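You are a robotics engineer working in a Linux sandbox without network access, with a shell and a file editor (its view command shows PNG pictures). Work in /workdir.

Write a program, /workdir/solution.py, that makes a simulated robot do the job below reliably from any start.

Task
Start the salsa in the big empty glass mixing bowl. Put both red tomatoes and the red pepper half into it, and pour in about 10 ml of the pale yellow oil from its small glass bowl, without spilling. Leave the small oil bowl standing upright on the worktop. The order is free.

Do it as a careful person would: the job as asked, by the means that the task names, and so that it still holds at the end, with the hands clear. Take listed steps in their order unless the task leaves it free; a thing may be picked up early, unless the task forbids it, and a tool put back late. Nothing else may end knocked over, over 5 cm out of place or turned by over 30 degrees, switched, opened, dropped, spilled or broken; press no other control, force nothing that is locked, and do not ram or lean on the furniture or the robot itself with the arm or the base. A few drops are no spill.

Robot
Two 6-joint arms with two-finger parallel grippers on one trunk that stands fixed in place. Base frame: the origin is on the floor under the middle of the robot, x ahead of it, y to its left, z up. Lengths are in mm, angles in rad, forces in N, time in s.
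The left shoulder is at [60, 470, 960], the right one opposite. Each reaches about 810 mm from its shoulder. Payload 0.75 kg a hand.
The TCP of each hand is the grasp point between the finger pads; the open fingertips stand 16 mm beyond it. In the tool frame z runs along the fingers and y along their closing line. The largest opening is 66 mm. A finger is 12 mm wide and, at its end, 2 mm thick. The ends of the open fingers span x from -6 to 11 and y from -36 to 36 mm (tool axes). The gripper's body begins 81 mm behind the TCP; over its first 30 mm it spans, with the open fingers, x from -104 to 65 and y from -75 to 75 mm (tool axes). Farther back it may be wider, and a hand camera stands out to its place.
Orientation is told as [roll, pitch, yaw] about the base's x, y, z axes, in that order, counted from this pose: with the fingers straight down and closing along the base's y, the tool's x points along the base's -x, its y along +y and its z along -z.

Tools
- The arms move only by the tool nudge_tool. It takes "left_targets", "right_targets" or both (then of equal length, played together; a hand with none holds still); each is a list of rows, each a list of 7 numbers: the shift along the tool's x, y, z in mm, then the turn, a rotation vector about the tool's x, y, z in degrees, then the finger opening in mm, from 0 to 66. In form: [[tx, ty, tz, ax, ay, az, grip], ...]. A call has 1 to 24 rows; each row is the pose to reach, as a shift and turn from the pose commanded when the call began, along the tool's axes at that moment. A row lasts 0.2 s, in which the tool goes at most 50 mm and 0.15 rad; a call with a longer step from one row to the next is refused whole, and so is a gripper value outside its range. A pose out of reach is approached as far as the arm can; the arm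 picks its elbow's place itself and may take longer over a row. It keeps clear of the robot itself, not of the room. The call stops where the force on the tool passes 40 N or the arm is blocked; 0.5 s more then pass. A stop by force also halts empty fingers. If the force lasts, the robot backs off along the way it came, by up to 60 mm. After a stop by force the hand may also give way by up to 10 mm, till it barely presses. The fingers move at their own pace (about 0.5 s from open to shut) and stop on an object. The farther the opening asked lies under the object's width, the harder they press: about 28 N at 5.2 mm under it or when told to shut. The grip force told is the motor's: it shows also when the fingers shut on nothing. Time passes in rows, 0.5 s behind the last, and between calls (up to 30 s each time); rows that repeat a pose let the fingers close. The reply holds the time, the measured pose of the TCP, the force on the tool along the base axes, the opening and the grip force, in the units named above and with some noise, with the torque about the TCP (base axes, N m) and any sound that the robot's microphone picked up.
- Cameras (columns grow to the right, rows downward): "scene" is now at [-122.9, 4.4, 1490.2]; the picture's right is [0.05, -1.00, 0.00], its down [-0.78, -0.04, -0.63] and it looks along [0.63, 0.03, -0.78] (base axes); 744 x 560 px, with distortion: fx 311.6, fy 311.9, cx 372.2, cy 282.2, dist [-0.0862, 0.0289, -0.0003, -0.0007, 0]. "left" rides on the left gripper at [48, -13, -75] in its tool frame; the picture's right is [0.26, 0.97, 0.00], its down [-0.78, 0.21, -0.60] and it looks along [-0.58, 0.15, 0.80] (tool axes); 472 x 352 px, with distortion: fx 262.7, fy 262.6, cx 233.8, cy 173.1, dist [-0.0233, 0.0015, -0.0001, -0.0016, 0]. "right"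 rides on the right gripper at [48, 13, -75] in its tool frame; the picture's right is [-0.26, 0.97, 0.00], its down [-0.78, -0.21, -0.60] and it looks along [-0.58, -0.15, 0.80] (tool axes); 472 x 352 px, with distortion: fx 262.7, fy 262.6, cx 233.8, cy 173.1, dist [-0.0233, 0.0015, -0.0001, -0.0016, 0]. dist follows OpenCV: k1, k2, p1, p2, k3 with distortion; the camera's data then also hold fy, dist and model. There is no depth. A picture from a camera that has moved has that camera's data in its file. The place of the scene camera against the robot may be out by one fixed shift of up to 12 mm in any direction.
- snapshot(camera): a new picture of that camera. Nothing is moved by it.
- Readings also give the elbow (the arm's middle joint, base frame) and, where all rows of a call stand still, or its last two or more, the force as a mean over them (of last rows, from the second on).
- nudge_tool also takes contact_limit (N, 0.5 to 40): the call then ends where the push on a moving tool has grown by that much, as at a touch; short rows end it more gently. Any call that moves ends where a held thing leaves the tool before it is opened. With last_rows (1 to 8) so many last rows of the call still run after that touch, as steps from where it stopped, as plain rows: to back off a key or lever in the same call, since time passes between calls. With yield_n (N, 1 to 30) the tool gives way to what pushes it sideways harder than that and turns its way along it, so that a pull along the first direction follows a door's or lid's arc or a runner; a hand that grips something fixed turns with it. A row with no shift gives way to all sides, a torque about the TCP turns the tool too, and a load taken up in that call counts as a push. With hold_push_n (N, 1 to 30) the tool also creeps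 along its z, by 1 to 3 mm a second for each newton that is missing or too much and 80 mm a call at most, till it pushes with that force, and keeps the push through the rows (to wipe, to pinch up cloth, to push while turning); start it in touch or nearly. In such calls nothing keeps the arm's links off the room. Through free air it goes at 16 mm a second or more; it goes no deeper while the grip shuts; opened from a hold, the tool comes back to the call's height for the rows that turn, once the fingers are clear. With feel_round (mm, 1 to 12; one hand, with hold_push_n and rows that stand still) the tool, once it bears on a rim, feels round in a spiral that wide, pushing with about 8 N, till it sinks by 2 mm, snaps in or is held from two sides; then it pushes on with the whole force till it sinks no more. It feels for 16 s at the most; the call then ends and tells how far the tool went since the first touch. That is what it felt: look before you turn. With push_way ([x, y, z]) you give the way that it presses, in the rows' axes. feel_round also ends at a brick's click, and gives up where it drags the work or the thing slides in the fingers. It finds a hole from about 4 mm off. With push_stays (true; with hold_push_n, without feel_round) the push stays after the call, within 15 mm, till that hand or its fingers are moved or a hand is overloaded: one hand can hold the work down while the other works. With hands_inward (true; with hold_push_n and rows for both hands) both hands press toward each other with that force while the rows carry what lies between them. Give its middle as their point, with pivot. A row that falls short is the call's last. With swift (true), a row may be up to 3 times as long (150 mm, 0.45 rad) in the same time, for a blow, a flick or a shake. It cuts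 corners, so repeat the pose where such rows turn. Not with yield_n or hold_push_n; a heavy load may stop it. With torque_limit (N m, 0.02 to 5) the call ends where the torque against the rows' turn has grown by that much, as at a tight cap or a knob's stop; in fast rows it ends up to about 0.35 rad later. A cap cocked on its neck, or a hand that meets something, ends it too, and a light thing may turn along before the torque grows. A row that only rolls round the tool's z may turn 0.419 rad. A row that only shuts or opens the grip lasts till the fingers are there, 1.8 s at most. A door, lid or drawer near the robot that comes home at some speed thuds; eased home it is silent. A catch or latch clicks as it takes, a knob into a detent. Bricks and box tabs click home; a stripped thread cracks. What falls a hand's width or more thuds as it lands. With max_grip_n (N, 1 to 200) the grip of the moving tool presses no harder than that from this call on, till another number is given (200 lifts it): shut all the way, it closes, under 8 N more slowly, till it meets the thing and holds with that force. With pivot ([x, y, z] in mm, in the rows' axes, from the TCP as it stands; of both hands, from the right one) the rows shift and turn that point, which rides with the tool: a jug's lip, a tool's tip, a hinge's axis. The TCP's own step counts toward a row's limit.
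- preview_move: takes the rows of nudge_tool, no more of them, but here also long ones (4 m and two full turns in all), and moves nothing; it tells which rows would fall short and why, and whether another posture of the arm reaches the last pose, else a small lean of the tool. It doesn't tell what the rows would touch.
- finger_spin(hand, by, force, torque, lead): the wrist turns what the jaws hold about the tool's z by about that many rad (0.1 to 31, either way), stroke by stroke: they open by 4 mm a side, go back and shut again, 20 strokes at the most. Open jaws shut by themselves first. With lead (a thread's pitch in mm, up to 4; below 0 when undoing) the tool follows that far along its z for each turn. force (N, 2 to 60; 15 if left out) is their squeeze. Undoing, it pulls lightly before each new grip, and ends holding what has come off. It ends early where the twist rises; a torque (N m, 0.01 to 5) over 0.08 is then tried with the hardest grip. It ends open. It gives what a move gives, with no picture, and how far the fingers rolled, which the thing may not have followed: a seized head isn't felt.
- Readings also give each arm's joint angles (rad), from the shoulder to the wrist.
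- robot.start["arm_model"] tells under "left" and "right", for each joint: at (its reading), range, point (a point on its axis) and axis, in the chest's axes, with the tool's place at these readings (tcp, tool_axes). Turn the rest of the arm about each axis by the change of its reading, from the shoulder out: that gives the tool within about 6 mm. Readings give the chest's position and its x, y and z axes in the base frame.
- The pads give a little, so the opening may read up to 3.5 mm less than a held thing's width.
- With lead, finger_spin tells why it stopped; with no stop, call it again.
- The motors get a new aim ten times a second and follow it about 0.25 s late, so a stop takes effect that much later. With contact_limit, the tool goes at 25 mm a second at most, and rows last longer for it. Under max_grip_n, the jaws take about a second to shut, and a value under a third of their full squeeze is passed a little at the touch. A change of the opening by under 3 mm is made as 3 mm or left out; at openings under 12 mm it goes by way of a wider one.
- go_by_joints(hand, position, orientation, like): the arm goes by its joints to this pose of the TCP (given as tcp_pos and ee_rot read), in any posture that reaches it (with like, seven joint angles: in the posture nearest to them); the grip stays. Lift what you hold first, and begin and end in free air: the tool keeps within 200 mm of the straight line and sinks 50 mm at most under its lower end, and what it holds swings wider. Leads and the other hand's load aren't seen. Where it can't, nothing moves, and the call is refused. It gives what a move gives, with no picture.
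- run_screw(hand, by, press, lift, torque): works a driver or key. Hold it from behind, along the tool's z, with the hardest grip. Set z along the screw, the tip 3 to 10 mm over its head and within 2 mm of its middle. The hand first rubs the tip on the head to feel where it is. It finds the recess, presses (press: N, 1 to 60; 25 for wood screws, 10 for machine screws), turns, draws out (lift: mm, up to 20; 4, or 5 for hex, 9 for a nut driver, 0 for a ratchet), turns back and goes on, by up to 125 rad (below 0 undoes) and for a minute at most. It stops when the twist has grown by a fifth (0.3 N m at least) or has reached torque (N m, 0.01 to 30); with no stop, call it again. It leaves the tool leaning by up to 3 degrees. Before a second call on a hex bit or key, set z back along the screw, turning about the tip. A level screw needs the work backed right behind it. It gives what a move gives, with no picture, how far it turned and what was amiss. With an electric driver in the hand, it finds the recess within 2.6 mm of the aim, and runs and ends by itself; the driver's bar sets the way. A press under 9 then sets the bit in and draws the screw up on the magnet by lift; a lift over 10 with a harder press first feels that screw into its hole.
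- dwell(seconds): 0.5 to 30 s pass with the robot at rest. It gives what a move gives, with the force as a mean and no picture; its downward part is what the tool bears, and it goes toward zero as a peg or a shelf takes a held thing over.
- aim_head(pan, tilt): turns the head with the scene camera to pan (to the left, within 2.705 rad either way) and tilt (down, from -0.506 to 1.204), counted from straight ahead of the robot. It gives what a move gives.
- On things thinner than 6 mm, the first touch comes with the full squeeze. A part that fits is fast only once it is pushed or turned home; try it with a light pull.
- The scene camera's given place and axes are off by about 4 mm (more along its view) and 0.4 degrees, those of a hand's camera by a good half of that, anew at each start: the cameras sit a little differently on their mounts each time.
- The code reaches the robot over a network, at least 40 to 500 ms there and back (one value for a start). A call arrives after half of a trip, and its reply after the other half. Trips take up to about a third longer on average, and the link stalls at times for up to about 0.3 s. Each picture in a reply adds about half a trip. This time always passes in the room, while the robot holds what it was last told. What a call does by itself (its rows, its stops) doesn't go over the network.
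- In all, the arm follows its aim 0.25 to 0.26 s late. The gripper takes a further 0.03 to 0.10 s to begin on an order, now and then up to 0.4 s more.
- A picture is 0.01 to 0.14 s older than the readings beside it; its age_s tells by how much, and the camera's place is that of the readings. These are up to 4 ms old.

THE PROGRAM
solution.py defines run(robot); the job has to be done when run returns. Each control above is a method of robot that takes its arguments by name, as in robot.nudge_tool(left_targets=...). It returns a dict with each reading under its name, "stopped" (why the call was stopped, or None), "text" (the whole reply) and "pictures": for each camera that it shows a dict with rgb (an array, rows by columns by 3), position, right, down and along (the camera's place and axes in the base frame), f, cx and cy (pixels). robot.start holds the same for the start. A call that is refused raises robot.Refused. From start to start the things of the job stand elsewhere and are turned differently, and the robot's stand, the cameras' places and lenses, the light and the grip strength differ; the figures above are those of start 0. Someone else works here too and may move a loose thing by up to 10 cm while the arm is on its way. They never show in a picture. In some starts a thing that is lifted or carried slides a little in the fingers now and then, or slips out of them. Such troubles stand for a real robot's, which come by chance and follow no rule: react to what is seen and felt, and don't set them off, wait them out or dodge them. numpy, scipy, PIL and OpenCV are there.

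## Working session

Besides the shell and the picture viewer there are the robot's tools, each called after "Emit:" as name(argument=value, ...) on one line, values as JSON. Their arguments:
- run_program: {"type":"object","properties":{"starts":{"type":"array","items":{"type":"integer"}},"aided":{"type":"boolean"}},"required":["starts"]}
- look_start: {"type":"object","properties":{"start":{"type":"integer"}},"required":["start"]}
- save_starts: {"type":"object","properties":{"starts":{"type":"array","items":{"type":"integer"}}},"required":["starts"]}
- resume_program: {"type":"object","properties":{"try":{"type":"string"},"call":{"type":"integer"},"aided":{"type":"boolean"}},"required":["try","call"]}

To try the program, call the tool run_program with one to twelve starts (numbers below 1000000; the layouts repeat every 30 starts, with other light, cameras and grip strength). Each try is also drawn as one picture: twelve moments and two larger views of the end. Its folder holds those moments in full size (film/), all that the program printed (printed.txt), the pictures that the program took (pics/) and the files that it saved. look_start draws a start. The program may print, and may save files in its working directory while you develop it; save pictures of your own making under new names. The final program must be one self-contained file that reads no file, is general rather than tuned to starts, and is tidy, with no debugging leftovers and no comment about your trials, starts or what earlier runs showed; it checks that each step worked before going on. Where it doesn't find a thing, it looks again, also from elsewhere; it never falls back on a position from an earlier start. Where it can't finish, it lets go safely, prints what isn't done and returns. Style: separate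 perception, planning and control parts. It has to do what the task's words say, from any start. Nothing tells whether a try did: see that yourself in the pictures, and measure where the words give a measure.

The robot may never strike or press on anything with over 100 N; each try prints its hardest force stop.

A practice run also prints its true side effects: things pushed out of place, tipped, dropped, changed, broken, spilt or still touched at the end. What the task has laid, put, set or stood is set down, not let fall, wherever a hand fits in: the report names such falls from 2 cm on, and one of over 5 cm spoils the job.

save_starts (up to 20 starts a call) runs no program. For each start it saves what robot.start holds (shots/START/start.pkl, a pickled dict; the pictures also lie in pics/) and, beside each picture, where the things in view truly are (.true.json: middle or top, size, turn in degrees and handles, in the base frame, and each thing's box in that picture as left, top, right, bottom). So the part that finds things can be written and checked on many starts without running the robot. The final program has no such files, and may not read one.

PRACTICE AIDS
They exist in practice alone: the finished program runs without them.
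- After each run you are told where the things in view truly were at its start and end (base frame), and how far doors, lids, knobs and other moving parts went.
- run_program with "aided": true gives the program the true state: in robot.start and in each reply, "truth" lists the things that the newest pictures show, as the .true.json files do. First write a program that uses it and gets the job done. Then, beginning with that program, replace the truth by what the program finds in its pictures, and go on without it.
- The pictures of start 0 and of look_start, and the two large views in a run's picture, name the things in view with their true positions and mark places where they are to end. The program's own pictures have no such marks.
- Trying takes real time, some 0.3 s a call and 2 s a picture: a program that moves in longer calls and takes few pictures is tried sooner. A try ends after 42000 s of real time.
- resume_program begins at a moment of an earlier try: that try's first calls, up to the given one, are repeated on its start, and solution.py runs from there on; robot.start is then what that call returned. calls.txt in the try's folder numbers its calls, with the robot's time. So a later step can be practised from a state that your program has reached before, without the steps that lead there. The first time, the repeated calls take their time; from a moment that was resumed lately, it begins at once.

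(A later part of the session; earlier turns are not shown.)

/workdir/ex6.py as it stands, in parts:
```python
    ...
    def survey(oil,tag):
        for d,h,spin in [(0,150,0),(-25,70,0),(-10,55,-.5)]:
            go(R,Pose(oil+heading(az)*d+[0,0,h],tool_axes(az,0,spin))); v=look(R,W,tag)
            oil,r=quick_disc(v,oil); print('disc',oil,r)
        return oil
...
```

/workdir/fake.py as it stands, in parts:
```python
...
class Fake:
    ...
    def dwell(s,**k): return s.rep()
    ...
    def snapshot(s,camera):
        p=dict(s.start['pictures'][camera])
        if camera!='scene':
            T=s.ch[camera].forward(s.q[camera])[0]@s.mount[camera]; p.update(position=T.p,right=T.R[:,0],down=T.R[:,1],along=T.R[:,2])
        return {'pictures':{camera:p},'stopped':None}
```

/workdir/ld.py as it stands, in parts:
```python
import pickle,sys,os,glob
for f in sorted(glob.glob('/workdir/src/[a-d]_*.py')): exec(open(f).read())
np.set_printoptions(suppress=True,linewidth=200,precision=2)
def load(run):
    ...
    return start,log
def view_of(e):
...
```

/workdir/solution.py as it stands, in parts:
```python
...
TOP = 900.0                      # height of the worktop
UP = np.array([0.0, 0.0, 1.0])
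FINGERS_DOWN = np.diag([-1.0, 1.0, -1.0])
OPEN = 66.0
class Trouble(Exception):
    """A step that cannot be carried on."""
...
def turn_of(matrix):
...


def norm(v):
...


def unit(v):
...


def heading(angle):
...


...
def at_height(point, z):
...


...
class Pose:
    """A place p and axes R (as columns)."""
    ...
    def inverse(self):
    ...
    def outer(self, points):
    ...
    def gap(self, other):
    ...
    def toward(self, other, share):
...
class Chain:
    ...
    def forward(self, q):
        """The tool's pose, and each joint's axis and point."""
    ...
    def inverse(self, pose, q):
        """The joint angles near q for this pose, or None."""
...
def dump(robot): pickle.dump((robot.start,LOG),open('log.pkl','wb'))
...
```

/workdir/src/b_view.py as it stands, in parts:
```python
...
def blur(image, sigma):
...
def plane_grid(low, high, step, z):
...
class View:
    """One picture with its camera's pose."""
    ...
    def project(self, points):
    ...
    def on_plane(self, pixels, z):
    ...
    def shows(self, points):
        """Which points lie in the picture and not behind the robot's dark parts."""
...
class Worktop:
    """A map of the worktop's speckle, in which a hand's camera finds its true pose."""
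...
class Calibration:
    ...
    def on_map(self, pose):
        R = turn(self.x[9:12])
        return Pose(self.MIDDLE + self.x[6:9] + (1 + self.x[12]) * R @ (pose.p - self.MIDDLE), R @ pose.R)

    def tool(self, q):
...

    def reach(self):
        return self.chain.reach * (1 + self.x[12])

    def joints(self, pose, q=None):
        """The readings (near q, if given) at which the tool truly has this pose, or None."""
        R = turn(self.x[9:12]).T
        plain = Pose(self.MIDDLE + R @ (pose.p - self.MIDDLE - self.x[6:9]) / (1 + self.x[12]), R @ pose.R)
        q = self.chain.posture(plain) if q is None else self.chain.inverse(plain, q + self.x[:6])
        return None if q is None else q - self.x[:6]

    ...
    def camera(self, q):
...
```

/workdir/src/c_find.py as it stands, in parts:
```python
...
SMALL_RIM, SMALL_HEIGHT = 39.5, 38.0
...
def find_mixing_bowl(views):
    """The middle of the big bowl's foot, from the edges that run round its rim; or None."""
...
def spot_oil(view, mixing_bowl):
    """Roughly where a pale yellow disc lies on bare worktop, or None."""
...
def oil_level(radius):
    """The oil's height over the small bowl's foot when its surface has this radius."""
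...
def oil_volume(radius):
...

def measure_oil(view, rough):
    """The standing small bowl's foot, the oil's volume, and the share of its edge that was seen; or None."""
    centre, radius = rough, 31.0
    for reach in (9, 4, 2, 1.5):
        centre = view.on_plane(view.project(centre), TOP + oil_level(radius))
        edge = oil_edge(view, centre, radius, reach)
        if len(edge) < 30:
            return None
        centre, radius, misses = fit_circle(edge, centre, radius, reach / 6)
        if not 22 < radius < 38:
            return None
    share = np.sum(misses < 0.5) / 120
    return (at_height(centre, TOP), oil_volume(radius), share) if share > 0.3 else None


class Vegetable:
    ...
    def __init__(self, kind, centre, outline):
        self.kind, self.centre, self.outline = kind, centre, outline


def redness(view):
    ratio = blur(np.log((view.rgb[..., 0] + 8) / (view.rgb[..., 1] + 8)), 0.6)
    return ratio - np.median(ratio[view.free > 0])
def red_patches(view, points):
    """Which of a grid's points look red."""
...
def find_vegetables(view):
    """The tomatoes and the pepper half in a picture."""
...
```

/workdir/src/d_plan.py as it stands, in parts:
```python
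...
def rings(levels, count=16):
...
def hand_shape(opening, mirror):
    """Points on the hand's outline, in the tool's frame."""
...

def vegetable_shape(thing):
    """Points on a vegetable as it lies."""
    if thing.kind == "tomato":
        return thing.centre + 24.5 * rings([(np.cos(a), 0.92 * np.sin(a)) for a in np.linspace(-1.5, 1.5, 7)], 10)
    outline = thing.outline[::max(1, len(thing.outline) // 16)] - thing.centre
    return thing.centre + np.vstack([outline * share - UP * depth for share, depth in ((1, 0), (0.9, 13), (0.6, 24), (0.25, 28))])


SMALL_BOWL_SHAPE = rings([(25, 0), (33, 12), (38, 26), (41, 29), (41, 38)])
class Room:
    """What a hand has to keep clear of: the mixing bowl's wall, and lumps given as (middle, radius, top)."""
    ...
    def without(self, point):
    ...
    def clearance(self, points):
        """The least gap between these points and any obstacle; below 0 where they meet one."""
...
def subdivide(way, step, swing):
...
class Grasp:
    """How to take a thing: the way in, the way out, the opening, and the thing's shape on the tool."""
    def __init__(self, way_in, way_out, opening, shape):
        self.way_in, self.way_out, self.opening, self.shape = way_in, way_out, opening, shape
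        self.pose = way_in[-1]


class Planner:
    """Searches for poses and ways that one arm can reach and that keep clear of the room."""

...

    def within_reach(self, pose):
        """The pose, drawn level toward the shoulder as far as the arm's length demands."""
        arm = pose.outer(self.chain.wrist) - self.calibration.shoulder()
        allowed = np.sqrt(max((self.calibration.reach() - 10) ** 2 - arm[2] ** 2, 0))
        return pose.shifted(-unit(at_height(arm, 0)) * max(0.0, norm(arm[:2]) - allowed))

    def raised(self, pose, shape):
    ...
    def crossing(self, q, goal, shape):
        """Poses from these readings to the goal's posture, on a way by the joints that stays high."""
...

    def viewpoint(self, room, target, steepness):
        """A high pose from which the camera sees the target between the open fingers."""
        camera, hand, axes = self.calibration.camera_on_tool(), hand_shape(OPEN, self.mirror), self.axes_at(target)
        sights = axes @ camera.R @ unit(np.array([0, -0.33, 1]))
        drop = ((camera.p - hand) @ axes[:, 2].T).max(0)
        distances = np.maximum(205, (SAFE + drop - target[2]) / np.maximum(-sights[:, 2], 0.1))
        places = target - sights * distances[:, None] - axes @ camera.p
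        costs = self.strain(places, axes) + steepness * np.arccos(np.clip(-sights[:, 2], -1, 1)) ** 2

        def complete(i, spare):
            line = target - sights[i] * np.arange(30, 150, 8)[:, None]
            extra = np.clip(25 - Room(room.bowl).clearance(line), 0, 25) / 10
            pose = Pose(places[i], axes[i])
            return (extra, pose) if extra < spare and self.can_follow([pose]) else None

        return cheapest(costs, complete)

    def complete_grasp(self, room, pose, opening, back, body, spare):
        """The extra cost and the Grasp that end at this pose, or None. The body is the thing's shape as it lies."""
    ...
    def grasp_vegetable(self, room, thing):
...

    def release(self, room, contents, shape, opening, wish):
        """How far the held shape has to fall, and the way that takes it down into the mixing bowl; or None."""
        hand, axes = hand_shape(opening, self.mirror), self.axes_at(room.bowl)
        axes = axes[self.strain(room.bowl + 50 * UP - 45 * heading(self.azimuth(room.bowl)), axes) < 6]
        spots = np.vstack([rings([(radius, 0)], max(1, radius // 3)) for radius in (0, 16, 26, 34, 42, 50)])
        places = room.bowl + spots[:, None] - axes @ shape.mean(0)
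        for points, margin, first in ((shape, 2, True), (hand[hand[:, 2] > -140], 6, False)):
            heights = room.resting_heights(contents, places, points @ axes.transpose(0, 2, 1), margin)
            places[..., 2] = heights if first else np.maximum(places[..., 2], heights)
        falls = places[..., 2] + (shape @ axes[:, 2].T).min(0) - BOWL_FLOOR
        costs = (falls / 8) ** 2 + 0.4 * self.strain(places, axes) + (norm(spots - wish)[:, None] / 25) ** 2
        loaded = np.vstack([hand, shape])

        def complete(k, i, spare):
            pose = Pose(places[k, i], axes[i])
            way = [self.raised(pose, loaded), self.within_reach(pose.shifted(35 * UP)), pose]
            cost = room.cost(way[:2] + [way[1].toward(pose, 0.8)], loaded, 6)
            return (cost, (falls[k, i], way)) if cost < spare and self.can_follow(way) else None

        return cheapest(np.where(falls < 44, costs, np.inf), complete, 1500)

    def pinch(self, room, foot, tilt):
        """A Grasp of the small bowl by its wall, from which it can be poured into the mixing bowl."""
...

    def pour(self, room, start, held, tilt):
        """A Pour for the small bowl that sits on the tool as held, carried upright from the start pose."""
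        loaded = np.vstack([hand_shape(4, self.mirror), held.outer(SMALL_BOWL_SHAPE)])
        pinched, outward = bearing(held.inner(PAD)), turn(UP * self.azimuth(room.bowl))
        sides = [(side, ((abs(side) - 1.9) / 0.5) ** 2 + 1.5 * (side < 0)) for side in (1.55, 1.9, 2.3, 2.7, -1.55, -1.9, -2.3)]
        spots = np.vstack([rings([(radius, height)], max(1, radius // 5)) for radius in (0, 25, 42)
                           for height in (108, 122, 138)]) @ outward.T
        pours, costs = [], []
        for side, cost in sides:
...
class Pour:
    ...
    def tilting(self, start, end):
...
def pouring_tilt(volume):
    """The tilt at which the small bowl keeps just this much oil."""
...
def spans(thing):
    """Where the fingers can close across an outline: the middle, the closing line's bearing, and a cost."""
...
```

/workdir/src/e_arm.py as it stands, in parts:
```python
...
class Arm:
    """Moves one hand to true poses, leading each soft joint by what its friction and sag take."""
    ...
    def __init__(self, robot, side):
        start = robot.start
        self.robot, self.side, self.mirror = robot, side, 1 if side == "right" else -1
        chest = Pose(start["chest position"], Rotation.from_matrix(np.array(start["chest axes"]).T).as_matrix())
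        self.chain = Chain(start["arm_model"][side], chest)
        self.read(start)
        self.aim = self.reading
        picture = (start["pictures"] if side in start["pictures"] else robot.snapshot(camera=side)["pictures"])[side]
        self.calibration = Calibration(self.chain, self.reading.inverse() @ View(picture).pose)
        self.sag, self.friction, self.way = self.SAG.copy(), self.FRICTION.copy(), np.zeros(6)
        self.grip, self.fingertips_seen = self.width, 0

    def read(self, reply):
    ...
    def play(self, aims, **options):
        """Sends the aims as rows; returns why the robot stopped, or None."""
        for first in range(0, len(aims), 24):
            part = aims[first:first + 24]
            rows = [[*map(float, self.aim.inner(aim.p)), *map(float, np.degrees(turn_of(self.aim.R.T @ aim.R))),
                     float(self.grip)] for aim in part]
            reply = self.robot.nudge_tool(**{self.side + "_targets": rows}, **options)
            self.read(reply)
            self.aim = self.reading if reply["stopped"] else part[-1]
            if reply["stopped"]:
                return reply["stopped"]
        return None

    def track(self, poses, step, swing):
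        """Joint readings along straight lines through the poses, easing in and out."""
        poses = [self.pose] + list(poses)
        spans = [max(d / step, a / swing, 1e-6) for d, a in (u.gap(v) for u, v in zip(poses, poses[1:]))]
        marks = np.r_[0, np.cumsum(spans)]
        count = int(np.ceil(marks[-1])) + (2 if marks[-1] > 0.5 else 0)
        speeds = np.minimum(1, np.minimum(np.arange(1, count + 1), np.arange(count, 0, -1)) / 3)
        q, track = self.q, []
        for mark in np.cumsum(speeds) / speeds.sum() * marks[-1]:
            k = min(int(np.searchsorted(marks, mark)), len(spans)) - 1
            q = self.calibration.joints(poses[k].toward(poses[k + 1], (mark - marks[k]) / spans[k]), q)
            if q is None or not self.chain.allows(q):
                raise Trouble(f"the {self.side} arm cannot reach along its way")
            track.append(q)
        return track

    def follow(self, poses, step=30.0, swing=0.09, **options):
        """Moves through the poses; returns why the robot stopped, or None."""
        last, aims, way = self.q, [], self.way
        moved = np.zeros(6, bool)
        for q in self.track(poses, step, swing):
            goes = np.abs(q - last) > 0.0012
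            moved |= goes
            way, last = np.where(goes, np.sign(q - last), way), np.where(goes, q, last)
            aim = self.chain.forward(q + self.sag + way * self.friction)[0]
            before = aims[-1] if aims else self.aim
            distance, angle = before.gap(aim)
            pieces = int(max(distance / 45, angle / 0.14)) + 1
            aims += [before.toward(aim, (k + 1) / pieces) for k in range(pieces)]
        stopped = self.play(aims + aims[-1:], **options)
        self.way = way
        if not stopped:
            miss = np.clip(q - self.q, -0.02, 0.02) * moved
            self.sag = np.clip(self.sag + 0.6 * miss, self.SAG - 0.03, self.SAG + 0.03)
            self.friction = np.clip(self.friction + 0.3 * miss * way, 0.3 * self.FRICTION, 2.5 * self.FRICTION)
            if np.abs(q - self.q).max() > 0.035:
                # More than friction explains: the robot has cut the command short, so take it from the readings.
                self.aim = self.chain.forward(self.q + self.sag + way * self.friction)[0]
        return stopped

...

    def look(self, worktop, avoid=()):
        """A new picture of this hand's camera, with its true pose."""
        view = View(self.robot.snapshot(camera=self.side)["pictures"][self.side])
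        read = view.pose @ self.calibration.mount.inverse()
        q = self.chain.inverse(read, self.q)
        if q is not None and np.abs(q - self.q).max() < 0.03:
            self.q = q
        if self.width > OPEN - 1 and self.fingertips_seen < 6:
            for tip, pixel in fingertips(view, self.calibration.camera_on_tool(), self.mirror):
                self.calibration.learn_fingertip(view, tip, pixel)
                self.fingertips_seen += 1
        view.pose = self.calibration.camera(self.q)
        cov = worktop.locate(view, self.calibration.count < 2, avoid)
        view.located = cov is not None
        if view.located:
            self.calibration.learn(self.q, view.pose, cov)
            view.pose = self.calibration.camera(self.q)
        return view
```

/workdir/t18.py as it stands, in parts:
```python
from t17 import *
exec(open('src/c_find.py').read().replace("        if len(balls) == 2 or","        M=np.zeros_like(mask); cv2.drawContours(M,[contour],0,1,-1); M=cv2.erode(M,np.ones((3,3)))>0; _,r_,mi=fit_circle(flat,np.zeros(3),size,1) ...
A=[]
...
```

View /workdir/v/m.png

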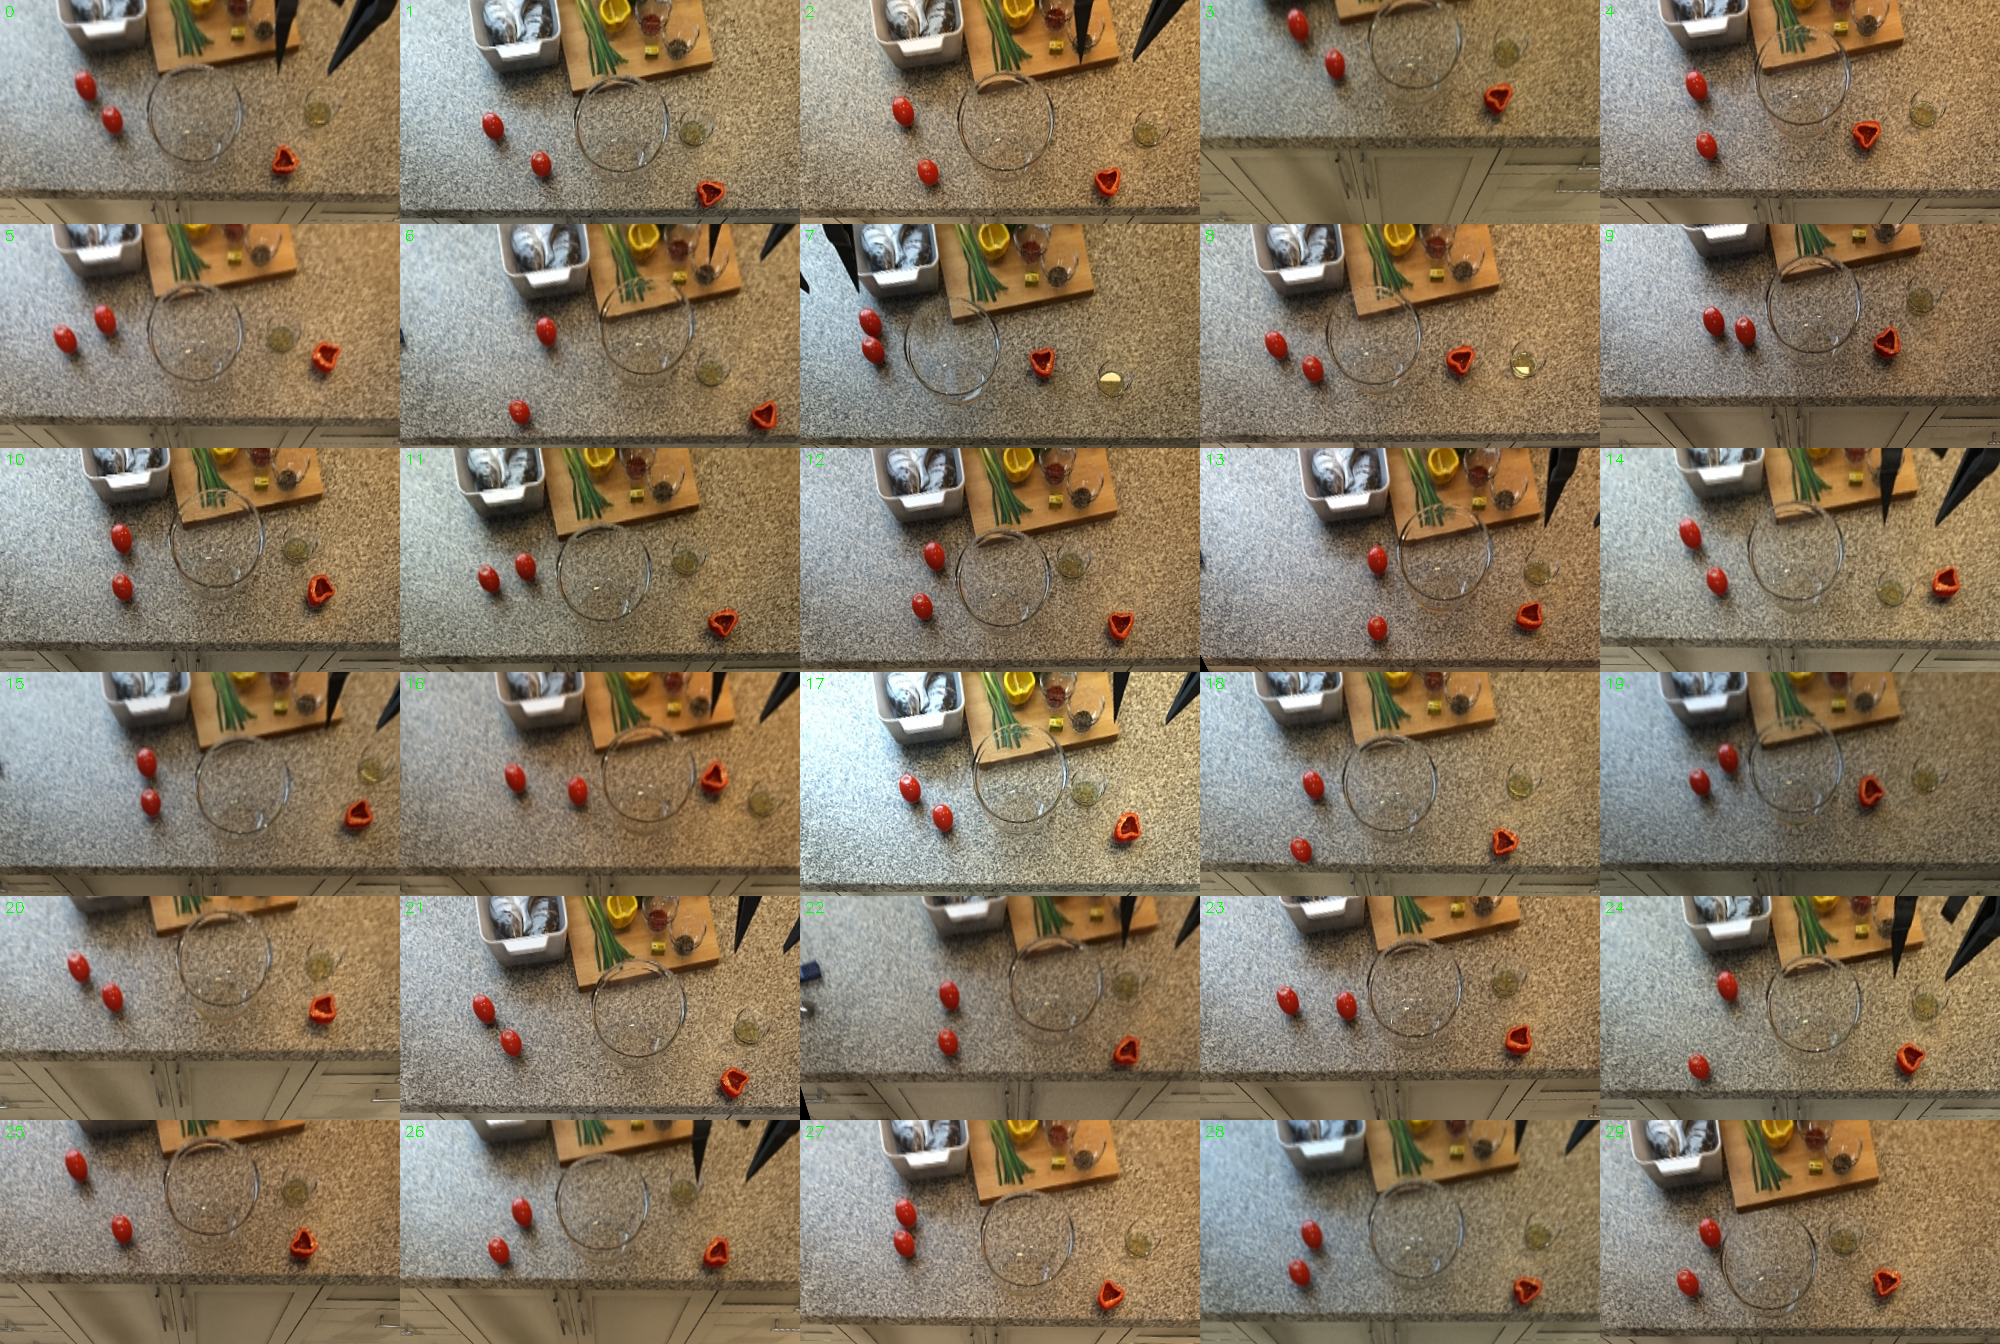

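```bash
cd /workdir && python3 - <<'EOF'
s=open('src/d_plan.py').read()
s=s.replace("def release(self, room, contents, shape, opening, wish):","def release(self, room, contents, shape, opening):")
s=s.replace("(norm(spots - wish)[:, None] / 25) ** 2","(norm(spots)[:, None] / 60) ** 2")
s=s.replace("((shape, 2, True),","((shape, 3, True),")
s=s.replace('''    def within_reach(self, pose):''','''    def within_reach(self, pose, spare=10):''').replace("(self.calibration.reach() - 10)","(self.calibration.reach() - spare)")
s=s.replace('''    def viewpoint(self, room, target, steepness):
        """A high pose from which the camera sees the target between the open fingers."""''','''    def viewpoint(self, room, target, slant=(0, 0)):
        """A high pose from which the camera sees the target between the open fingers, from above or at a slant."""''')
s=s.replace("steepness * np.arccos(np.clip(-sights[:, 2], -1, 1)) ** 2","12 * norm(sights - [*slant, -1]) ** 2")
s=s.replace('''            extra = np.clip(25 - Room(room.bowl).clearance(line), 0, 25) / 10
''','''            extra = 0 if room is None else np.clip(25 - Room(room.bowl).clearance(line), 0, 25) / 10
''')
s=s.replace('''        self.pose = way_in[-1]
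''','''        self.pose = way_in[-1]

    def shifted(self, shift):
        return Grasp(*([pose.shifted(shift) for pose in way] for way in (self.way_in, self.way_out)), self.opening, self.shape)
''')
s=s.replace('''    def pour(self, room, start, held, tilt):''','''    def put_back(self, room, grasp):
        """The Grasp, run backward, that sets its thing down on the nearest free spot; or None."""
        for shift in rings([(0, 0)], 1).tolist() + rings([(25, 0), (50, 0), (75, 0)], 12).tolist():
            pose = grasp.pose.shifted(shift)
            body = pose.outer(grasp.shape)
            result = room.clearance(body) > 0 and self.complete_grasp(room, pose, grasp.opening, 45, body, np.inf)
            if result:
                return result[1]
        return None

    def pour(self, room, start, held, tilt):''')
open('src/d_plan.py','w').write(s)

s=open('src/c_find.py').read()
s+='''

def vegetable_shift(view, points):
    """How far, on the level, a red thing lies from these points on its skin; None if it is not near them."""
    centre, reach, half = points.mean(0), 16, 56
    grid = plane_grid(centre - half - reach, centre + half + reach + 0.5, 1.0, centre[2])
    red = red_patches(view, grid)
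    evidence = red.astype(np.float32) - (view.shows(grid) & ~red)
    outline = (view.on_plane(view.project(points), centre[2]) - centre + half)[:, 1::-1]
    expected = cv2.fillConvexPoly(np.zeros((2 * half + 1,) * 2, np.float32), cv2.convexHull(np.round(outline).astype(np.int32)), 1)
    pattern = 2 * expected - cv2.dilate(expected, cv2.getStructuringElement(cv2.MORPH_ELLIPSE, (13, 13)))
    fit = blur(cv2.matchTemplate(evidence, pattern, cv2.TM_CCORR), 1.5)
    best = np.array(np.unravel_index(fit.argmax(), fit.shape))
    seen = cv2.matchTemplate(np.abs(evidence), np.abs(pattern), cv2.TM_CCORR)[tuple(best)]
    if fit.max() < 0.55 * seen or seen < 0.35 * expected.sum() or np.abs(best - reach).max() == reach:
        return None
    return at_height(best - reach, 0)


def bowl_contents(view, bowl):
    """The red area in the mixing bowl, and the middles of balls that cover it, counted from the bowl's foot."""
    points = plane_grid(bowl - 90, bowl + 90, 2.0, TOP + 28)
    red = red_patches(view, points) & (norm((points - bowl)[..., :2]) < 80)
    depth, balls = 2 * cv2.distanceTransform(red.astype(np.uint8), cv2.DIST_L2, 5), []
    while depth.max() > 12:
        balls.append(points[np.unravel_index(blur(depth, 1).argmax(), depth.shape)] - bowl)
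        depth[norm(points - bowl - balls[-1]) < 26] = 0
    return 4.0 * red.sum(), balls


class Survey:
    """Where the things of the job are, by the newest pictures that show them."""

    def __init__(self, robot):
        self.robot = robot
        robot.aim_head(pan=0.0, tilt=0.75)
        self.worktop = Worktop(self.scene())
        self.bowl, self.oil, self.vegetables = None, None, []

    def scene(self):
        return View(self.robot.snapshot(camera="scene")["pictures"]["scene"])

    def update(self, *hand_views, holding=None):
        """Takes in a new picture from the head, and those given. Tells whether they show the mixing bowl."""
        views = [*hand_views, self.scene()]
        bowl = find_mixing_bowl(views)
        if bowl is not None:
            self.bowl = bowl
        if self.bowl is not None and holding != "oil":
            self.oil = next((spot for spot in (spot_oil(view, self.bowl) for view in views) if spot is not None), self.oil)
        if self.bowl is not None and holding != "vegetable":
            hidden = [thing for thing in self.vegetables if not any(thing.in_sight(view) for view in views)]
            self.vegetables = []
            for thing in sum(map(find_vegetables, views), []) + hidden:
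                outside = norm((thing.centre - self.bowl)[:2]) > 78
                if outside and all(norm(thing.centre - other.centre) > 35 for other in self.vegetables):
                    self.vegetables.append(thing)
        return bowl is not None
'''
s=s.replace('''        self.kind, self.centre, self.outline = kind, centre, outline
''','''        self.kind, self.centre, self.outline = kind, centre, outline

    def in_sight(self, view):
        return view.shows(self.centre + 42 * heading(np.arange(16)[None] * np.pi / 8)).mean() > 0.8
''')
open('src/c_find.py','w').write(s)

s=open('src/e_arm.py').read()
s=s.replace('''        self.sag, self.friction,''','''        self.planner = Planner(self.calibration, self.mirror)
        self.home, self.way_back = Pose([300, -470 * self.mirror, 1160], FINGERS_DOWN), []
        self.sag, self.friction,''',1)
s=s.replace('''            q = self.calibration.joints(poses[k].toward(poses[k + 1], (mark - marks[k]) / spans[k]), q)
''','''            pose = poses[k].toward(poses[k + 1], (mark - marks[k]) / spans[k])
            q = self.calibration.joints(self.planner.within_reach(pose, 2), q)
''')
s=s.replace('''        """Sends the aims as rows; returns why the robot stopped, or None."""''','''        """Sends the aims as rows."""''')
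s=s.replace('''                return reply["stopped"]
        return None
''','''                raise Trouble(f"the {self.side} arm was stopped: {reply['stopped']}")
''')
old=s[s.index("    def follow(self"):s.index("    def look(self")]
new='''    def follow(self, poses, step, swing):
        last, aims, moved = self.q, [], np.zeros(6, bool)
        for q in self.track(poses, step, swing):
            goes = np.abs(q - last) > 0.0012
            moved |= goes
            self.way, last = np.where(goes, np.sign(q - last), self.way), np.where(goes, q, last)
            aims += subdivide([aims[-1] if aims else self.aim, self.leading(q)], 45, 0.14)[1:]
        self.play(aims + aims[-1:])
        miss = np.clip(q - self.q, -0.02, 0.02) * moved
        self.sag = np.clip(self.sag + 0.6 * miss, self.SAG - 0.03, self.SAG + 0.03)
        self.friction = np.clip(self.friction + 0.3 * miss * self.way, 0.3 * self.FRICTION, 2.5 * self.FRICTION)
        if np.abs(q - self.q).max() > 0.035:
            # More than friction explains: the robot has cut the command short, so take it from the readings.
            self.aim = self.leading(self.q)

    def leading(self, q):
        return self.chain.forward(q + self.sag + self.way * self.friction)[0]

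    def go(self, *poses, within=None, step=30.0, swing=0.09):
        """Moves through the poses and, with a tolerance, corrects until the last is met."""
        self.follow(poses, step, swing)
        for _ in range(4 if within else 0):
            distance, angle = self.pose.gap(poses[-1])
            if distance < within and angle < within / 150:
                break
            self.follow(poses[-1:], step, swing)

    def descend(self, *poses, **options):
        """Goes in among the things, and remembers the way out."""
        self.way_back = [*poses[-2::-1], self.pose, *self.way_back]
        self.go(*poses, **options)

    def withdraw(self):
        """Goes back up the way that it came."""
        way, self.way_back = [pose for pose in self.way_back if pose.p[2] > self.pose.p[2] + 3], []
        if way:
            self.go(*way, step=14)

    def travel(self, goal, load=(), **options):
        """Moves from one high pose to another, over everything."""
        shape = np.vstack([hand_shape(OPEN, self.mirror), np.reshape(load, (-1, 3))])
        self.go(*self.planner.crossing(self.q, goal, shape), **options)

    def park(self):
        self.withdraw()
        self.grip = OPEN
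        if self.pose.gap(self.home)[0] > 40:
            self.travel(self.home, step=40, swing=0.12)

    def set_grip(self, width, force=None):
        self.grip = width
        self.play([self.aim] * 3, **({"max_grip_n": force} if force else {}))

'''
s=s.replace(old,new)
open('src/e_arm.py','w').write(s)
EOF
cat > src/f_job.py <<'EOF'


# ---------------------------------------------------------------- control: the job

OIL_WANTED = 10.0
GENTLE_GRIP, FULL_GRIP = 4.0, 200.0
SLANTS = [(0, 0), (0, 0), (0.25, 0), (-0.2, 0.15), (0, -0.25), (0, 0.25)]


def planned(plan, what):
    if plan is None:
        raise Trouble(f"no way was found to {what}")
    return plan


class Job:
    def __init__(self, robot):
        self.robot = robot
        self.arms = [Arm(robot, "right"), Arm(robot, "left")]
        self.park()
        self.survey = Survey(robot)
        for arm in self.arms:
            arm.look(self.survey.worktop)
        self.oil_at_first, self.oil_poured, self.oil_standing, self.gauge_error = None, 0.0, True, 0.0
        self.put_in = 0

    # ------------------------------------------------------------ looking

    def park(self):
        for arm in self.arms:
            arm.park()

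    def room(self, without=None):
        lumps = [(thing.centre, 25, TOP + 46) if thing.kind == "tomato" else (thing.centre, 36, TOP + 31)
                 for thing in self.survey.vegetables]
        if self.survey.oil is not None:
            lumps.append((self.survey.oil, 43, TOP + SMALL_HEIGHT))
        room = Room(self.survey.bowl, lumps)
        return room if without is None else room.without(without)

    def nearer_arm(self, point):
        return min(self.arms, key=lambda arm: norm(point - arm.chain.shoulder))

    def look_at(self, arm, target, slant=(0, 0)):
        """A hand's picture of the target from above, taken into the survey."""
        arm.withdraw()
        arm.grip = OPEN
        room = None if self.survey.bowl is None else self.room()
        arm.travel(planned(arm.planner.viewpoint(room, target, slant), "look at a spot"))
        view = arm.look(self.survey.worktop)
        self.survey.update(view)
        return view

    def search(self, found):
        """Looks from the head, then from each hand all over the worktop, until found() is true."""
        self.park()
        for _ in range(2):
            self.survey.update()
            if found():
                return True
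        for arm in self.arms:
            for x, y in ((350, 350), (560, 350), (540, 110), (350, 110)):
                self.look_at(arm, np.array([x, -y * arm.mirror, TOP]))
                if found():
                    self.park()
                    return True
            arm.park()
        return False

    def bowl_has_moved(self, arm, holding):
        """Looks at the mixing bowl with a thing in the hand; tells whether it stands elsewhere than thought."""
        before = self.survey.bowl
        for _ in range(3):
            view = arm.look(self.survey.worktop, [(arm.pose.p, 30)])
            if self.survey.update(view, holding=holding):
                return norm(self.survey.bowl - before) > 7
        raise Trouble("the mixing bowl is not to be seen")

    def put_down(self, arm, grasp):
        """Sets what the hand holds back on the worktop, and takes the hand away."""
        arm.withdraw()
        grasp = arm.planner.put_back(self.room(without=grasp.pose.outer(grasp.shape).mean(0)), grasp) or grasp
        arm.go(grasp.way_out[2], step=15, swing=0.04)
        arm.look(self.survey.worktop, [(arm.pose.p, 30)])
        arm.descend(grasp.way_out[1], step=12, within=2)
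        arm.descend(grasp.pose, step=3, within=1.5)
        arm.set_grip(grasp.opening)
        arm.way_back = grasp.way_in[1::-1]
        arm.withdraw()
        return grasp

    # ------------------------------------------------------------ the oil

    def gauge_oil(self, arm):
        """The small bowl's foot and the volume in it."""
        readings = []
        for slant in SLANTS:
            view = self.look_at(arm, self.survey.oil, slant)
            result = measure_oil(view, self.survey.oil, arm.calibration.scale())
            if result and view.located:
                foot, volume, share = result
                self.survey.oil = foot + 15 * UP
                readings = [reading for reading in readings if norm(reading[0] - foot) < 4]
                if unit(view.pose.p - foot)[2] > 0.88:
                    readings.append(result)
            if sum(reading[2] > 0.8 for reading in readings) >= 2:
                break
        if not readings:
            self.survey.oil = None
            raise Trouble("the oil could not be measured")
        return readings[-1][0], np.average([reading[1] for reading in readings], weights=[reading[2] ** 8 for reading in readings])

    def pinch_oil_bowl(self, arm, foot, tilt):
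        """Takes the small bowl by its wall. Returns the Grasp and the bowl's pose on the tool."""
        grasp = planned(arm.planner.pinch(self.room(without=foot), foot, tilt), "take the oil bowl")
        arm.grip = grasp.opening
        arm.travel(grasp.way_in[0])
        for stage, allowed in ((1, 4), (2, 3)):
            arm.descend(grasp.way_in[stage], step=(16, 8)[stage - 1], within=(2, 1.2)[stage - 1])
            result = measure_oil(arm.look(self.survey.worktop), foot + 15 * UP, arm.calibration.scale())
            if result is None or norm(result[0] - foot) > allowed:
                raise Trouble("the oil bowl is no longer where it was")
        arm.set_grip(0, FULL_GRIP)
        if not 1 < arm.width < 9:
            arm.set_grip(grasp.opening)
            raise Trouble("the fingers missed the oil bowl's wall")
        held = arm.pose.inverse() @ Pose(foot, np.eye(3))
        return Grasp(grasp.way_in[:2] + [arm.pose], grasp.way_out, grasp.opening, held.outer(SMALL_BOWL_SHAPE)), held

    def tip_oil_bowl(self, arm, grasp, held, tilt):
        """Carries the held bowl over the mixing bowl, tilts it that far, and rights it again."""
        arm.way_back = []
        arm.go(grasp.way_out[1], step=6, swing=0.02)
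        arm.go(grasp.way_out[2], step=14, swing=0.04)
        self.bowl_has_moved(arm, "oil")
        for _ in range(4):
            pour = planned(arm.planner.pour(self.room(without=self.survey.oil), arm.pose, held, tilt), "pour")
            arm.go(pour.way_in[0], step=15, swing=0.04)
            if self.bowl_has_moved(arm, "oil"):
                continue
            arm.descend(*pour.way_in[1:], step=10, swing=0.03, within=2)
            if not self.bowl_has_moved(arm, "oil"):
                break
            arm.withdraw()
        else:
            raise Trouble("the mixing bowl keeps moving")
        try:
            arm.go(*pour.tilting(0.3, tilt - 0.04), step=5, swing=0.015)
            arm.go(pour.pose(tilt), step=2, swing=0.006)
            self.robot.dwell(seconds=8)
        finally:
            arm.go(*pour.tilting(tilt, 0.3), step=5, swing=0.03)
            self.robot.dwell(seconds=2)

    def pour_oil(self):
        """One round of gauging and pouring. Tells whether enough oil is in."""
        if self.survey.oil is None and not self.search(lambda: self.survey.oil is not None):
            raise Trouble("the oil bowl was not found")
        arm = self.nearer_arm(self.survey.oil)
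        foot, volume = self.gauge_oil(arm)
        self.oil_standing = True
        if self.oil_at_first is None:
            self.oil_at_first = volume
        self.oil_poured = self.oil_at_first - volume
        if self.oil_poured > OIL_WANTED - 2:
            return True
        tilt = pouring_tilt(self.oil_at_first - OIL_WANTED) - 0.017
        grasp, held = self.pinch_oil_bowl(arm, foot, tilt)
        self.oil_standing = False
        try:
            self.tip_oil_bowl(arm, grasp, held, tilt)
        finally:
            if arm.width > 1:
                self.survey.oil = (self.put_down(arm, grasp).pose @ held).p + 15 * UP
        return False

    # ------------------------------------------------------------ the vegetables

    def choose_arm(self, thing, contents):
        """The arm that can take the thing and set it lowest into the mixing bowl."""
        room, falls = self.room(without=thing.centre), []
        for arm in self.arms:
            grasp = arm.planner.grasp_vegetable(room, thing)
            release = grasp and arm.planner.release(room, room.bowl + contents, grasp.shape, OPEN)
            falls.append((release[0] if release else np.inf) + norm(thing.centre - arm.chain.shoulder) / 15)
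        return self.arms[int(np.argmin(falls))] if min(falls) < np.inf else self.nearer_arm(thing.centre)

    def take_vegetable(self, arm, thing):
        for slant in SLANTS[1:4]:
            view = self.look_at(arm, thing.centre, slant)
            near = [other for other in find_vegetables(view) if norm(other.centre - thing.centre) < 25]
            if near and view.located:
                break
        else:
            raise Trouble(f"the {thing.kind} is no longer where it was")
        thing = near[0]
        grasp = planned(arm.planner.grasp_vegetable(self.room(without=thing.centre), thing), f"take the {thing.kind}")
        arm.travel(grasp.way_in[0])
        for stage, allowed in ((1, 8), (2, 5)):
            arm.descend(grasp.way_in[stage], step=(16, 8)[stage - 1], within=(2, 1.5)[stage - 1])
            shift = vegetable_shift(arm.look(self.survey.worktop), grasp.pose.outer(grasp.shape))
            if shift is None or norm(shift) > allowed:
                raise Trouble(f"the {thing.kind} is no longer where it was")
            if stage == 1:
                grasp = grasp.shifted(shift)
        arm.set_grip(0, GENTLE_GRIP)
        if not 25 < arm.width < OPEN - 1:
            arm.set_grip(OPEN)
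            raise Trouble(f"the fingers missed the {thing.kind}")
        return grasp

    def lay_in_bowl(self, arm, grasp, contents):
        arm.way_back = grasp.way_out[1:]
        arm.withdraw()
        self.bowl_has_moved(arm, "vegetable")
        opening = min(OPEN, round(arm.width) + 14)
        for _ in range(4):
            room = self.room(without=grasp.pose.p)
            fall, way = planned(arm.planner.release(room, room.bowl + contents, grasp.shape, opening), "reach into the bowl")
            arm.travel(way[0], grasp.shape, step=22, swing=0.07)
            if self.bowl_has_moved(arm, "vegetable"):
                continue
            arm.descend(way[1], step=12, within=2.5)
            if not self.bowl_has_moved(arm, "vegetable"):
                break
            arm.withdraw()
        else:
            raise Trouble("the mixing bowl keeps moving")
        arm.descend(way[2], step=6, within=3)
        arm.set_grip(opening)
        arm.withdraw()

    def add_vegetable(self):
        """One round of looking and moving a vegetable. Tells whether none is left outside the bowl."""
        if not self.search(lambda: self.survey.vegetables or self.put_in >= 3) or not self.survey.vegetables:
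            return True
        thing = min(self.survey.vegetables, key=lambda thing: (thing.kind != "tomato", thing.centre[0]))
        area, balls = bowl_contents(self.survey.scene(), self.survey.bowl)
        contents = np.reshape(balls, (-1, 3))
        arm = self.choose_arm(thing, contents)
        grasp = self.take_vegetable(arm, thing)
        self.survey.vegetables = [other for other in self.survey.vegetables if norm(other.centre - grasp.pose.p) > 35]
        try:
            self.lay_in_bowl(arm, grasp, contents)
        finally:
            if arm.grip == 0 and arm.width > 25:
                self.put_down(arm, grasp)
            self.park()
            self.survey.update()
            self.put_in += bowl_contents(self.survey.scene(), self.survey.bowl)[0] > area + 500
        return False

    # ------------------------------------------------------------ the whole

    def repeat(self, step, rounds):
        """Repeats a step until it reports success; after trouble the hands go back and the next round looks anew."""
        for _ in range(rounds):
            try:
                if step():
                    return
            except (Trouble, self.robot.Refused) as trouble:
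                print(f"Trying again: {trouble}.")
                self.recover()

    def recover(self):
        for arm in self.arms:
            for _ in range(3):
                try:
                    arm.park()
                    break
                except (Trouble, self.robot.Refused):
                    arm.way_back = [arm.planner.raised(arm.pose, hand_shape(OPEN, arm.mirror))]
        self.survey.update()

    def left_to_do(self):
        left = [f"a {thing.kind} lies outside the bowl" for thing in self.survey.vegetables]
        if self.put_in + len(left) < 3:
            left.append(f"only {self.put_in} of the three vegetables were seen to go in")
        if abs(self.oil_poured - OIL_WANTED) > 3:
            left.append(f"{self.oil_poured:.0f} ml of oil were measured to go in instead of {OIL_WANTED:.0f}")
        if not self.oil_standing:
            left.append("the oil bowl was not seen standing on the worktop")
        return left


def run(robot):
    job = Job(robot)
    if not job.search(lambda: job.survey.bowl is not None):
        print("Not done: the mixing bowl was not found.")
        return
    job.repeat(job.pour_oil, 7)
    job.repeat(job.add_vegetable, 10)
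    job.recover()
    left = job.left_to_do()
    print("Not done: " + "; ".join(left) + "." if left else f"Done, with {job.oil_poured:.1f} ml of oil.")
EOF
python3 - <<'EOF'
s=open('/workdir/src/b_view.py').read()
s=s.replace('''    def reach(self):
        return self.chain.reach * (1 + self.x[12])
''','''    def scale(self):
        return 1 + self.x[12]

    def reach(self):
        return self.chain.reach * self.scale()
''')
s=s.replace("(1 + self.x[12]) * R @","self.scale() * R @").replace("/ (1 + self.x[12]),","/ self.scale(),")
open('/workdir/src/b_view.py','w').write(s)
s=open('/workdir/src/c_find.py').read()
s=s.replace("def measure_oil(view, rough):","def measure_oil(view, rough, scale):")
s=s.replace("TOP + oil_level(radius))\n        edge","TOP + scale * oil_level(radius / scale))\n        edge")
s=s.replace("oil_volume(radius), share)","oil_volume(radius / scale), share)")
open('/workdir/src/c_find.py','w').write(s)
EOF
cat > src/x_dbg.py <<'EOF'


import pickle, time, traceback
np.set_printoptions(suppress=True, precision=2, linewidth=200)
LOG=[]
class Rec:
    def __init__(s,r): s.r=r; s.start=r.start; s.Refused=r.Refused; s.n=0; s.t=0; s.truth=r.start.get('truth')
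    def __getattr__(s,name):
        f=getattr(s.r,name)
        def g(**kw):
            rep=f(**kw); s.n+=1; s.t=rep.get('t',s.t)
            if 'truth' in rep: s.truth=rep['truth']
            if rep.get('stopped'): print('  [%d] STOP'%s.n,rep['stopped'])
            if name in('nudge_tool','dwell'):
                s.rep=rep
                for line in rep['text'].split('\n'):
                    if line and not line.startswith(('t:','left_','right_','chest','head','left joints','right joints','truth')): print('  [%d] TEXT'%s.n,line[:200])
            if name=='snapshot': s.pic=rep['pictures'][kw['camera']]
            return rep
        return g
def PR(p): return (p.p,p.R)
def keep(robot,tag,view,**kw):
    LOG.append(dict(tag=tag,n=robot.n,t=robot.t,pic=robot.pic,pose=PR(view.pose),truth=robot.truth,**kw))
def caller():
    return '/'.join(f.name for f in traceback.extract_stack()[:-2] if f.name in vars(Job) and f.name not in('repeat',))
_go,_look,_scene,_grip,_update=Arm.go,Arm.look,Survey.scene,Arm.set_grip,Survey.update
def go(arm,*poses,**kw):
    n=arm.robot.n; _go(arm,*poses,**kw); a=arm.pose; b=poses[-1]; r=arm.robot.rep
    print('[%d %.0fs] go'%(arm.robot.n,arm.robot.t),caller().split('/')[-1],arm.side[0],b.p.round(),'lean %.2f'%np.arccos(-b.R[2,2]),'calls',arm.robot.n-n,'err',(a.p-b.p).round(1),np.degrees(turn_of(a.R@b.R.T)).round(1),'w',arm.width,'F %.0f'%norm(np.array(r[arm.side+'_contact_force'])))
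def look(arm,W,avoid=()):
    e=arm.calibration.camera(arm.q); v=_look(arm,W,avoid)
    print('[%d] look'%arm.robot.n,arm.side[0],v.located,'upd',(v.pose.p-e.p).round(1),np.degrees(turn_of(v.pose.R@e.R.T)).round(1),'scale %.4f+-%.4f'%(arm.calibration.scale(),arm.calibration.cov[12,12]**.5))
    keep(arm.robot,caller(),v,side=arm.side,tool=PR(arm.pose),q=arm.q,width=arm.width,x=arm.calibration.x.copy(),located=v.located)
    return v
def scene(s):
    v=_scene(s); keep(s.robot,'scene '+caller(),v,side='scene'); return v
def grip(arm,w,f=None):
    _grip(arm,w,f); print('[%d] grip'%arm.robot.n,w,f,'->',arm.width,arm.robot.rep[arm.side+'_finger_force'])
def update(s,*a,**k):
    r=_update(s,*a,**k); print('   survey',r,'bowl',None if s.bowl is None else s.bowl[:2],'oil',None if s.oil is None else s.oil[:2].round(),[(t.kind[:3],*map(int,t.centre[:2].round())) for t in s.vegetables]); return r
Arm.go,Arm.look,Survey.scene,Arm.set_grip,Survey.update=go,look,scene,grip,update
def spy(name,show=lambda r:r,owner=None):
    f=getattr(owner,name) if owner else globals()[name]
    def g(*a,**k):
        r=f(*a,**k); print('  ',name,None if r is None else show(r)); return r
    if owner: setattr(owner,name,g)
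    else: globals()[name]=g
spy('measure_oil',lambda r:'%s %.2f ml share %.2f'%(r[0][:2],r[1],r[2])); spy('vegetable_shift'); spy('bowl_contents',lambda r:(r[0],[b[:2] for b in r[1]])); spy('pouring_tilt',np.degrees)
spy('release',lambda r:'fall %.0f'%r[0],Planner)
_run=run
def run(robot):
    robot=Rec(robot)
    try: _run(robot)
    finally: pickle.dump((robot.start,LOG),open('log.pkl','wb'))
EOF
cat > build.sh <<'EOF'
#!/bin/bash
cd /workdir; cat src/[a-f]_*.py > solution.py
if [ "$1" = dbg ]; then cat src/x_dbg.py >> solution.py; fi
if [ -n "$2" ]; then cat "$2" >> solution.py; fi
python3 -m py_compile solution.py && wc -l solution.py
EOF
chmod +x build.sh; ./build.sh dbg
cat > t24.py <<'EOF'
from ld import *
start,log=load('runs/010_start0')
rough=None
for e in log:
    if e['tag'] in('before','pre','at','closed','down','after'):
        v=view_of(e); T=[t for t in e['truth'] if t['name']=='oil bowl'][0]['centre']
        sp=spot_oil(v,np.array([402,9,900.]))
        if rough is None: rough=sp
        r=measure_oil(v,rough,1); print(e['n'],e['tag'],T,sp,r)
start,log=load('runs/015_start8'); th=None
for e in log:
    if e['tag'] in('tom','tomat','tomclosed','pep'):
        v=view_of(e); F=find_vegetables(v)
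        if e['tag']!=th_tag if th else True:
            if e['tag'] in('tom','pep'): th=min(F,key=lambda f:norm((f.centre-v.pose.p)[:2])); th_tag=e['tag']
        print(e['n'],e['tag'],[(f.kind,f.centre) for f in F],vegetable_shift(v,vegetable_shape(th)))
EOF
python3 t24.py
```

```text
1453 solution.py
6 before [492.0, -301.0, 919.0] [ 488. -294.  915.] (array([ 489.22, -298.21,  900.  ]), np.float64(27.929524800005968), np.float64(0.9833333333333333))
8 before [492.0, -301.0, 919.0] [ 488. -294.  915.] (array([ 489.35, -298.36,  900.  ]), np.float64(28.023720036928744), np.float64(0.9583333333333334))
10 before [492.0, -301.0, 919.0] [ 488. -294.  915.] (array([ 489.43, -298.48,  900.  ]), np.float64(28.062906577311153), np.float64(0.8))
13 pre [492.0, -301.0, 919.0] [ 490. -294.  915.] (array([ 489.85, -298.49,  900.  ]), np.float64(27.05855447522964), np.float64(0.6333333333333333))
16 at [492.0, -301.0, 919.0] [ 496. -296.  915.] (array([ 489.82, -298.28,  900.  ]), np.float64(26.584110244278946), np.float64(0.5))
18 closed [492.0, -302.0, 919.0] [ 494. -302.  915.] None
81 down [492.0, -304.0, 919.0] [ 488. -298.  915.] (array([ 496.72, -300.5 ,  900.  ]), np.float64(8.242313720421969), np.float64(0.35833333333333334))
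86 after [492.0, -304.0, 919.0] [ 486. -300.  915.] (array([ 489.37, -301.16,  900.  ]), np.float64(17.949597271210965), np.float64(0.9416666666666667))
88 after [492.0, -304.0, 919.0] [ 486. -300.  915.] (array([ 489.33, -301.32,  900.  ]), np.float64(18.2287423776286), np.float64(0.9416666666666667))
90 after [492.0, -304.0, 919.0] [ 488. -300.  915.] (array([ 489.53, -301.25,  900.  ]), np.float64(18.16780692231325), np.float64(0.9916666666666667))
6 pep [('pepper half', array([ 427.01, -154.44,  929.  ]))] [0. 0. 0.]
8 pep [] None
10 pep [('pepper half', array([418.16, -73.08, 929.  ]))] None
12 pep [('pepper half', array([418.65, -72.7 , 929.  ]))] None
15 pep [] None
17 pep [] None
20 tom [('tomato', array([463.97, 308.64, 922.  ])), ('tomato', array([403.18, 216.3 , 922.  ]))] [1. 0. 0.]
22 tom [('tomato', array([462.48, 307.95, 922.  ])), ('tomato', array([402.94, 215.82, 922.  ]))] [ 0. -1.  0.]
26 tomat [('tomato', array([404.15, 214.11, 922.  ]))] [ 3. -4.  0.]
28 tomclosed [('tomato', array([403.57, 215.43, 922.  ]))] [ 3. -2.  0.]
```

```bash
cd /workdir && sed -i 's/for stage, allowed in ((1, 8), (2, 5)):/for stage, allowed in ((1, 8), (2, 9)):/' src/f_job.py && ./build.sh dbg
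```

```text
1453 solution.py
```

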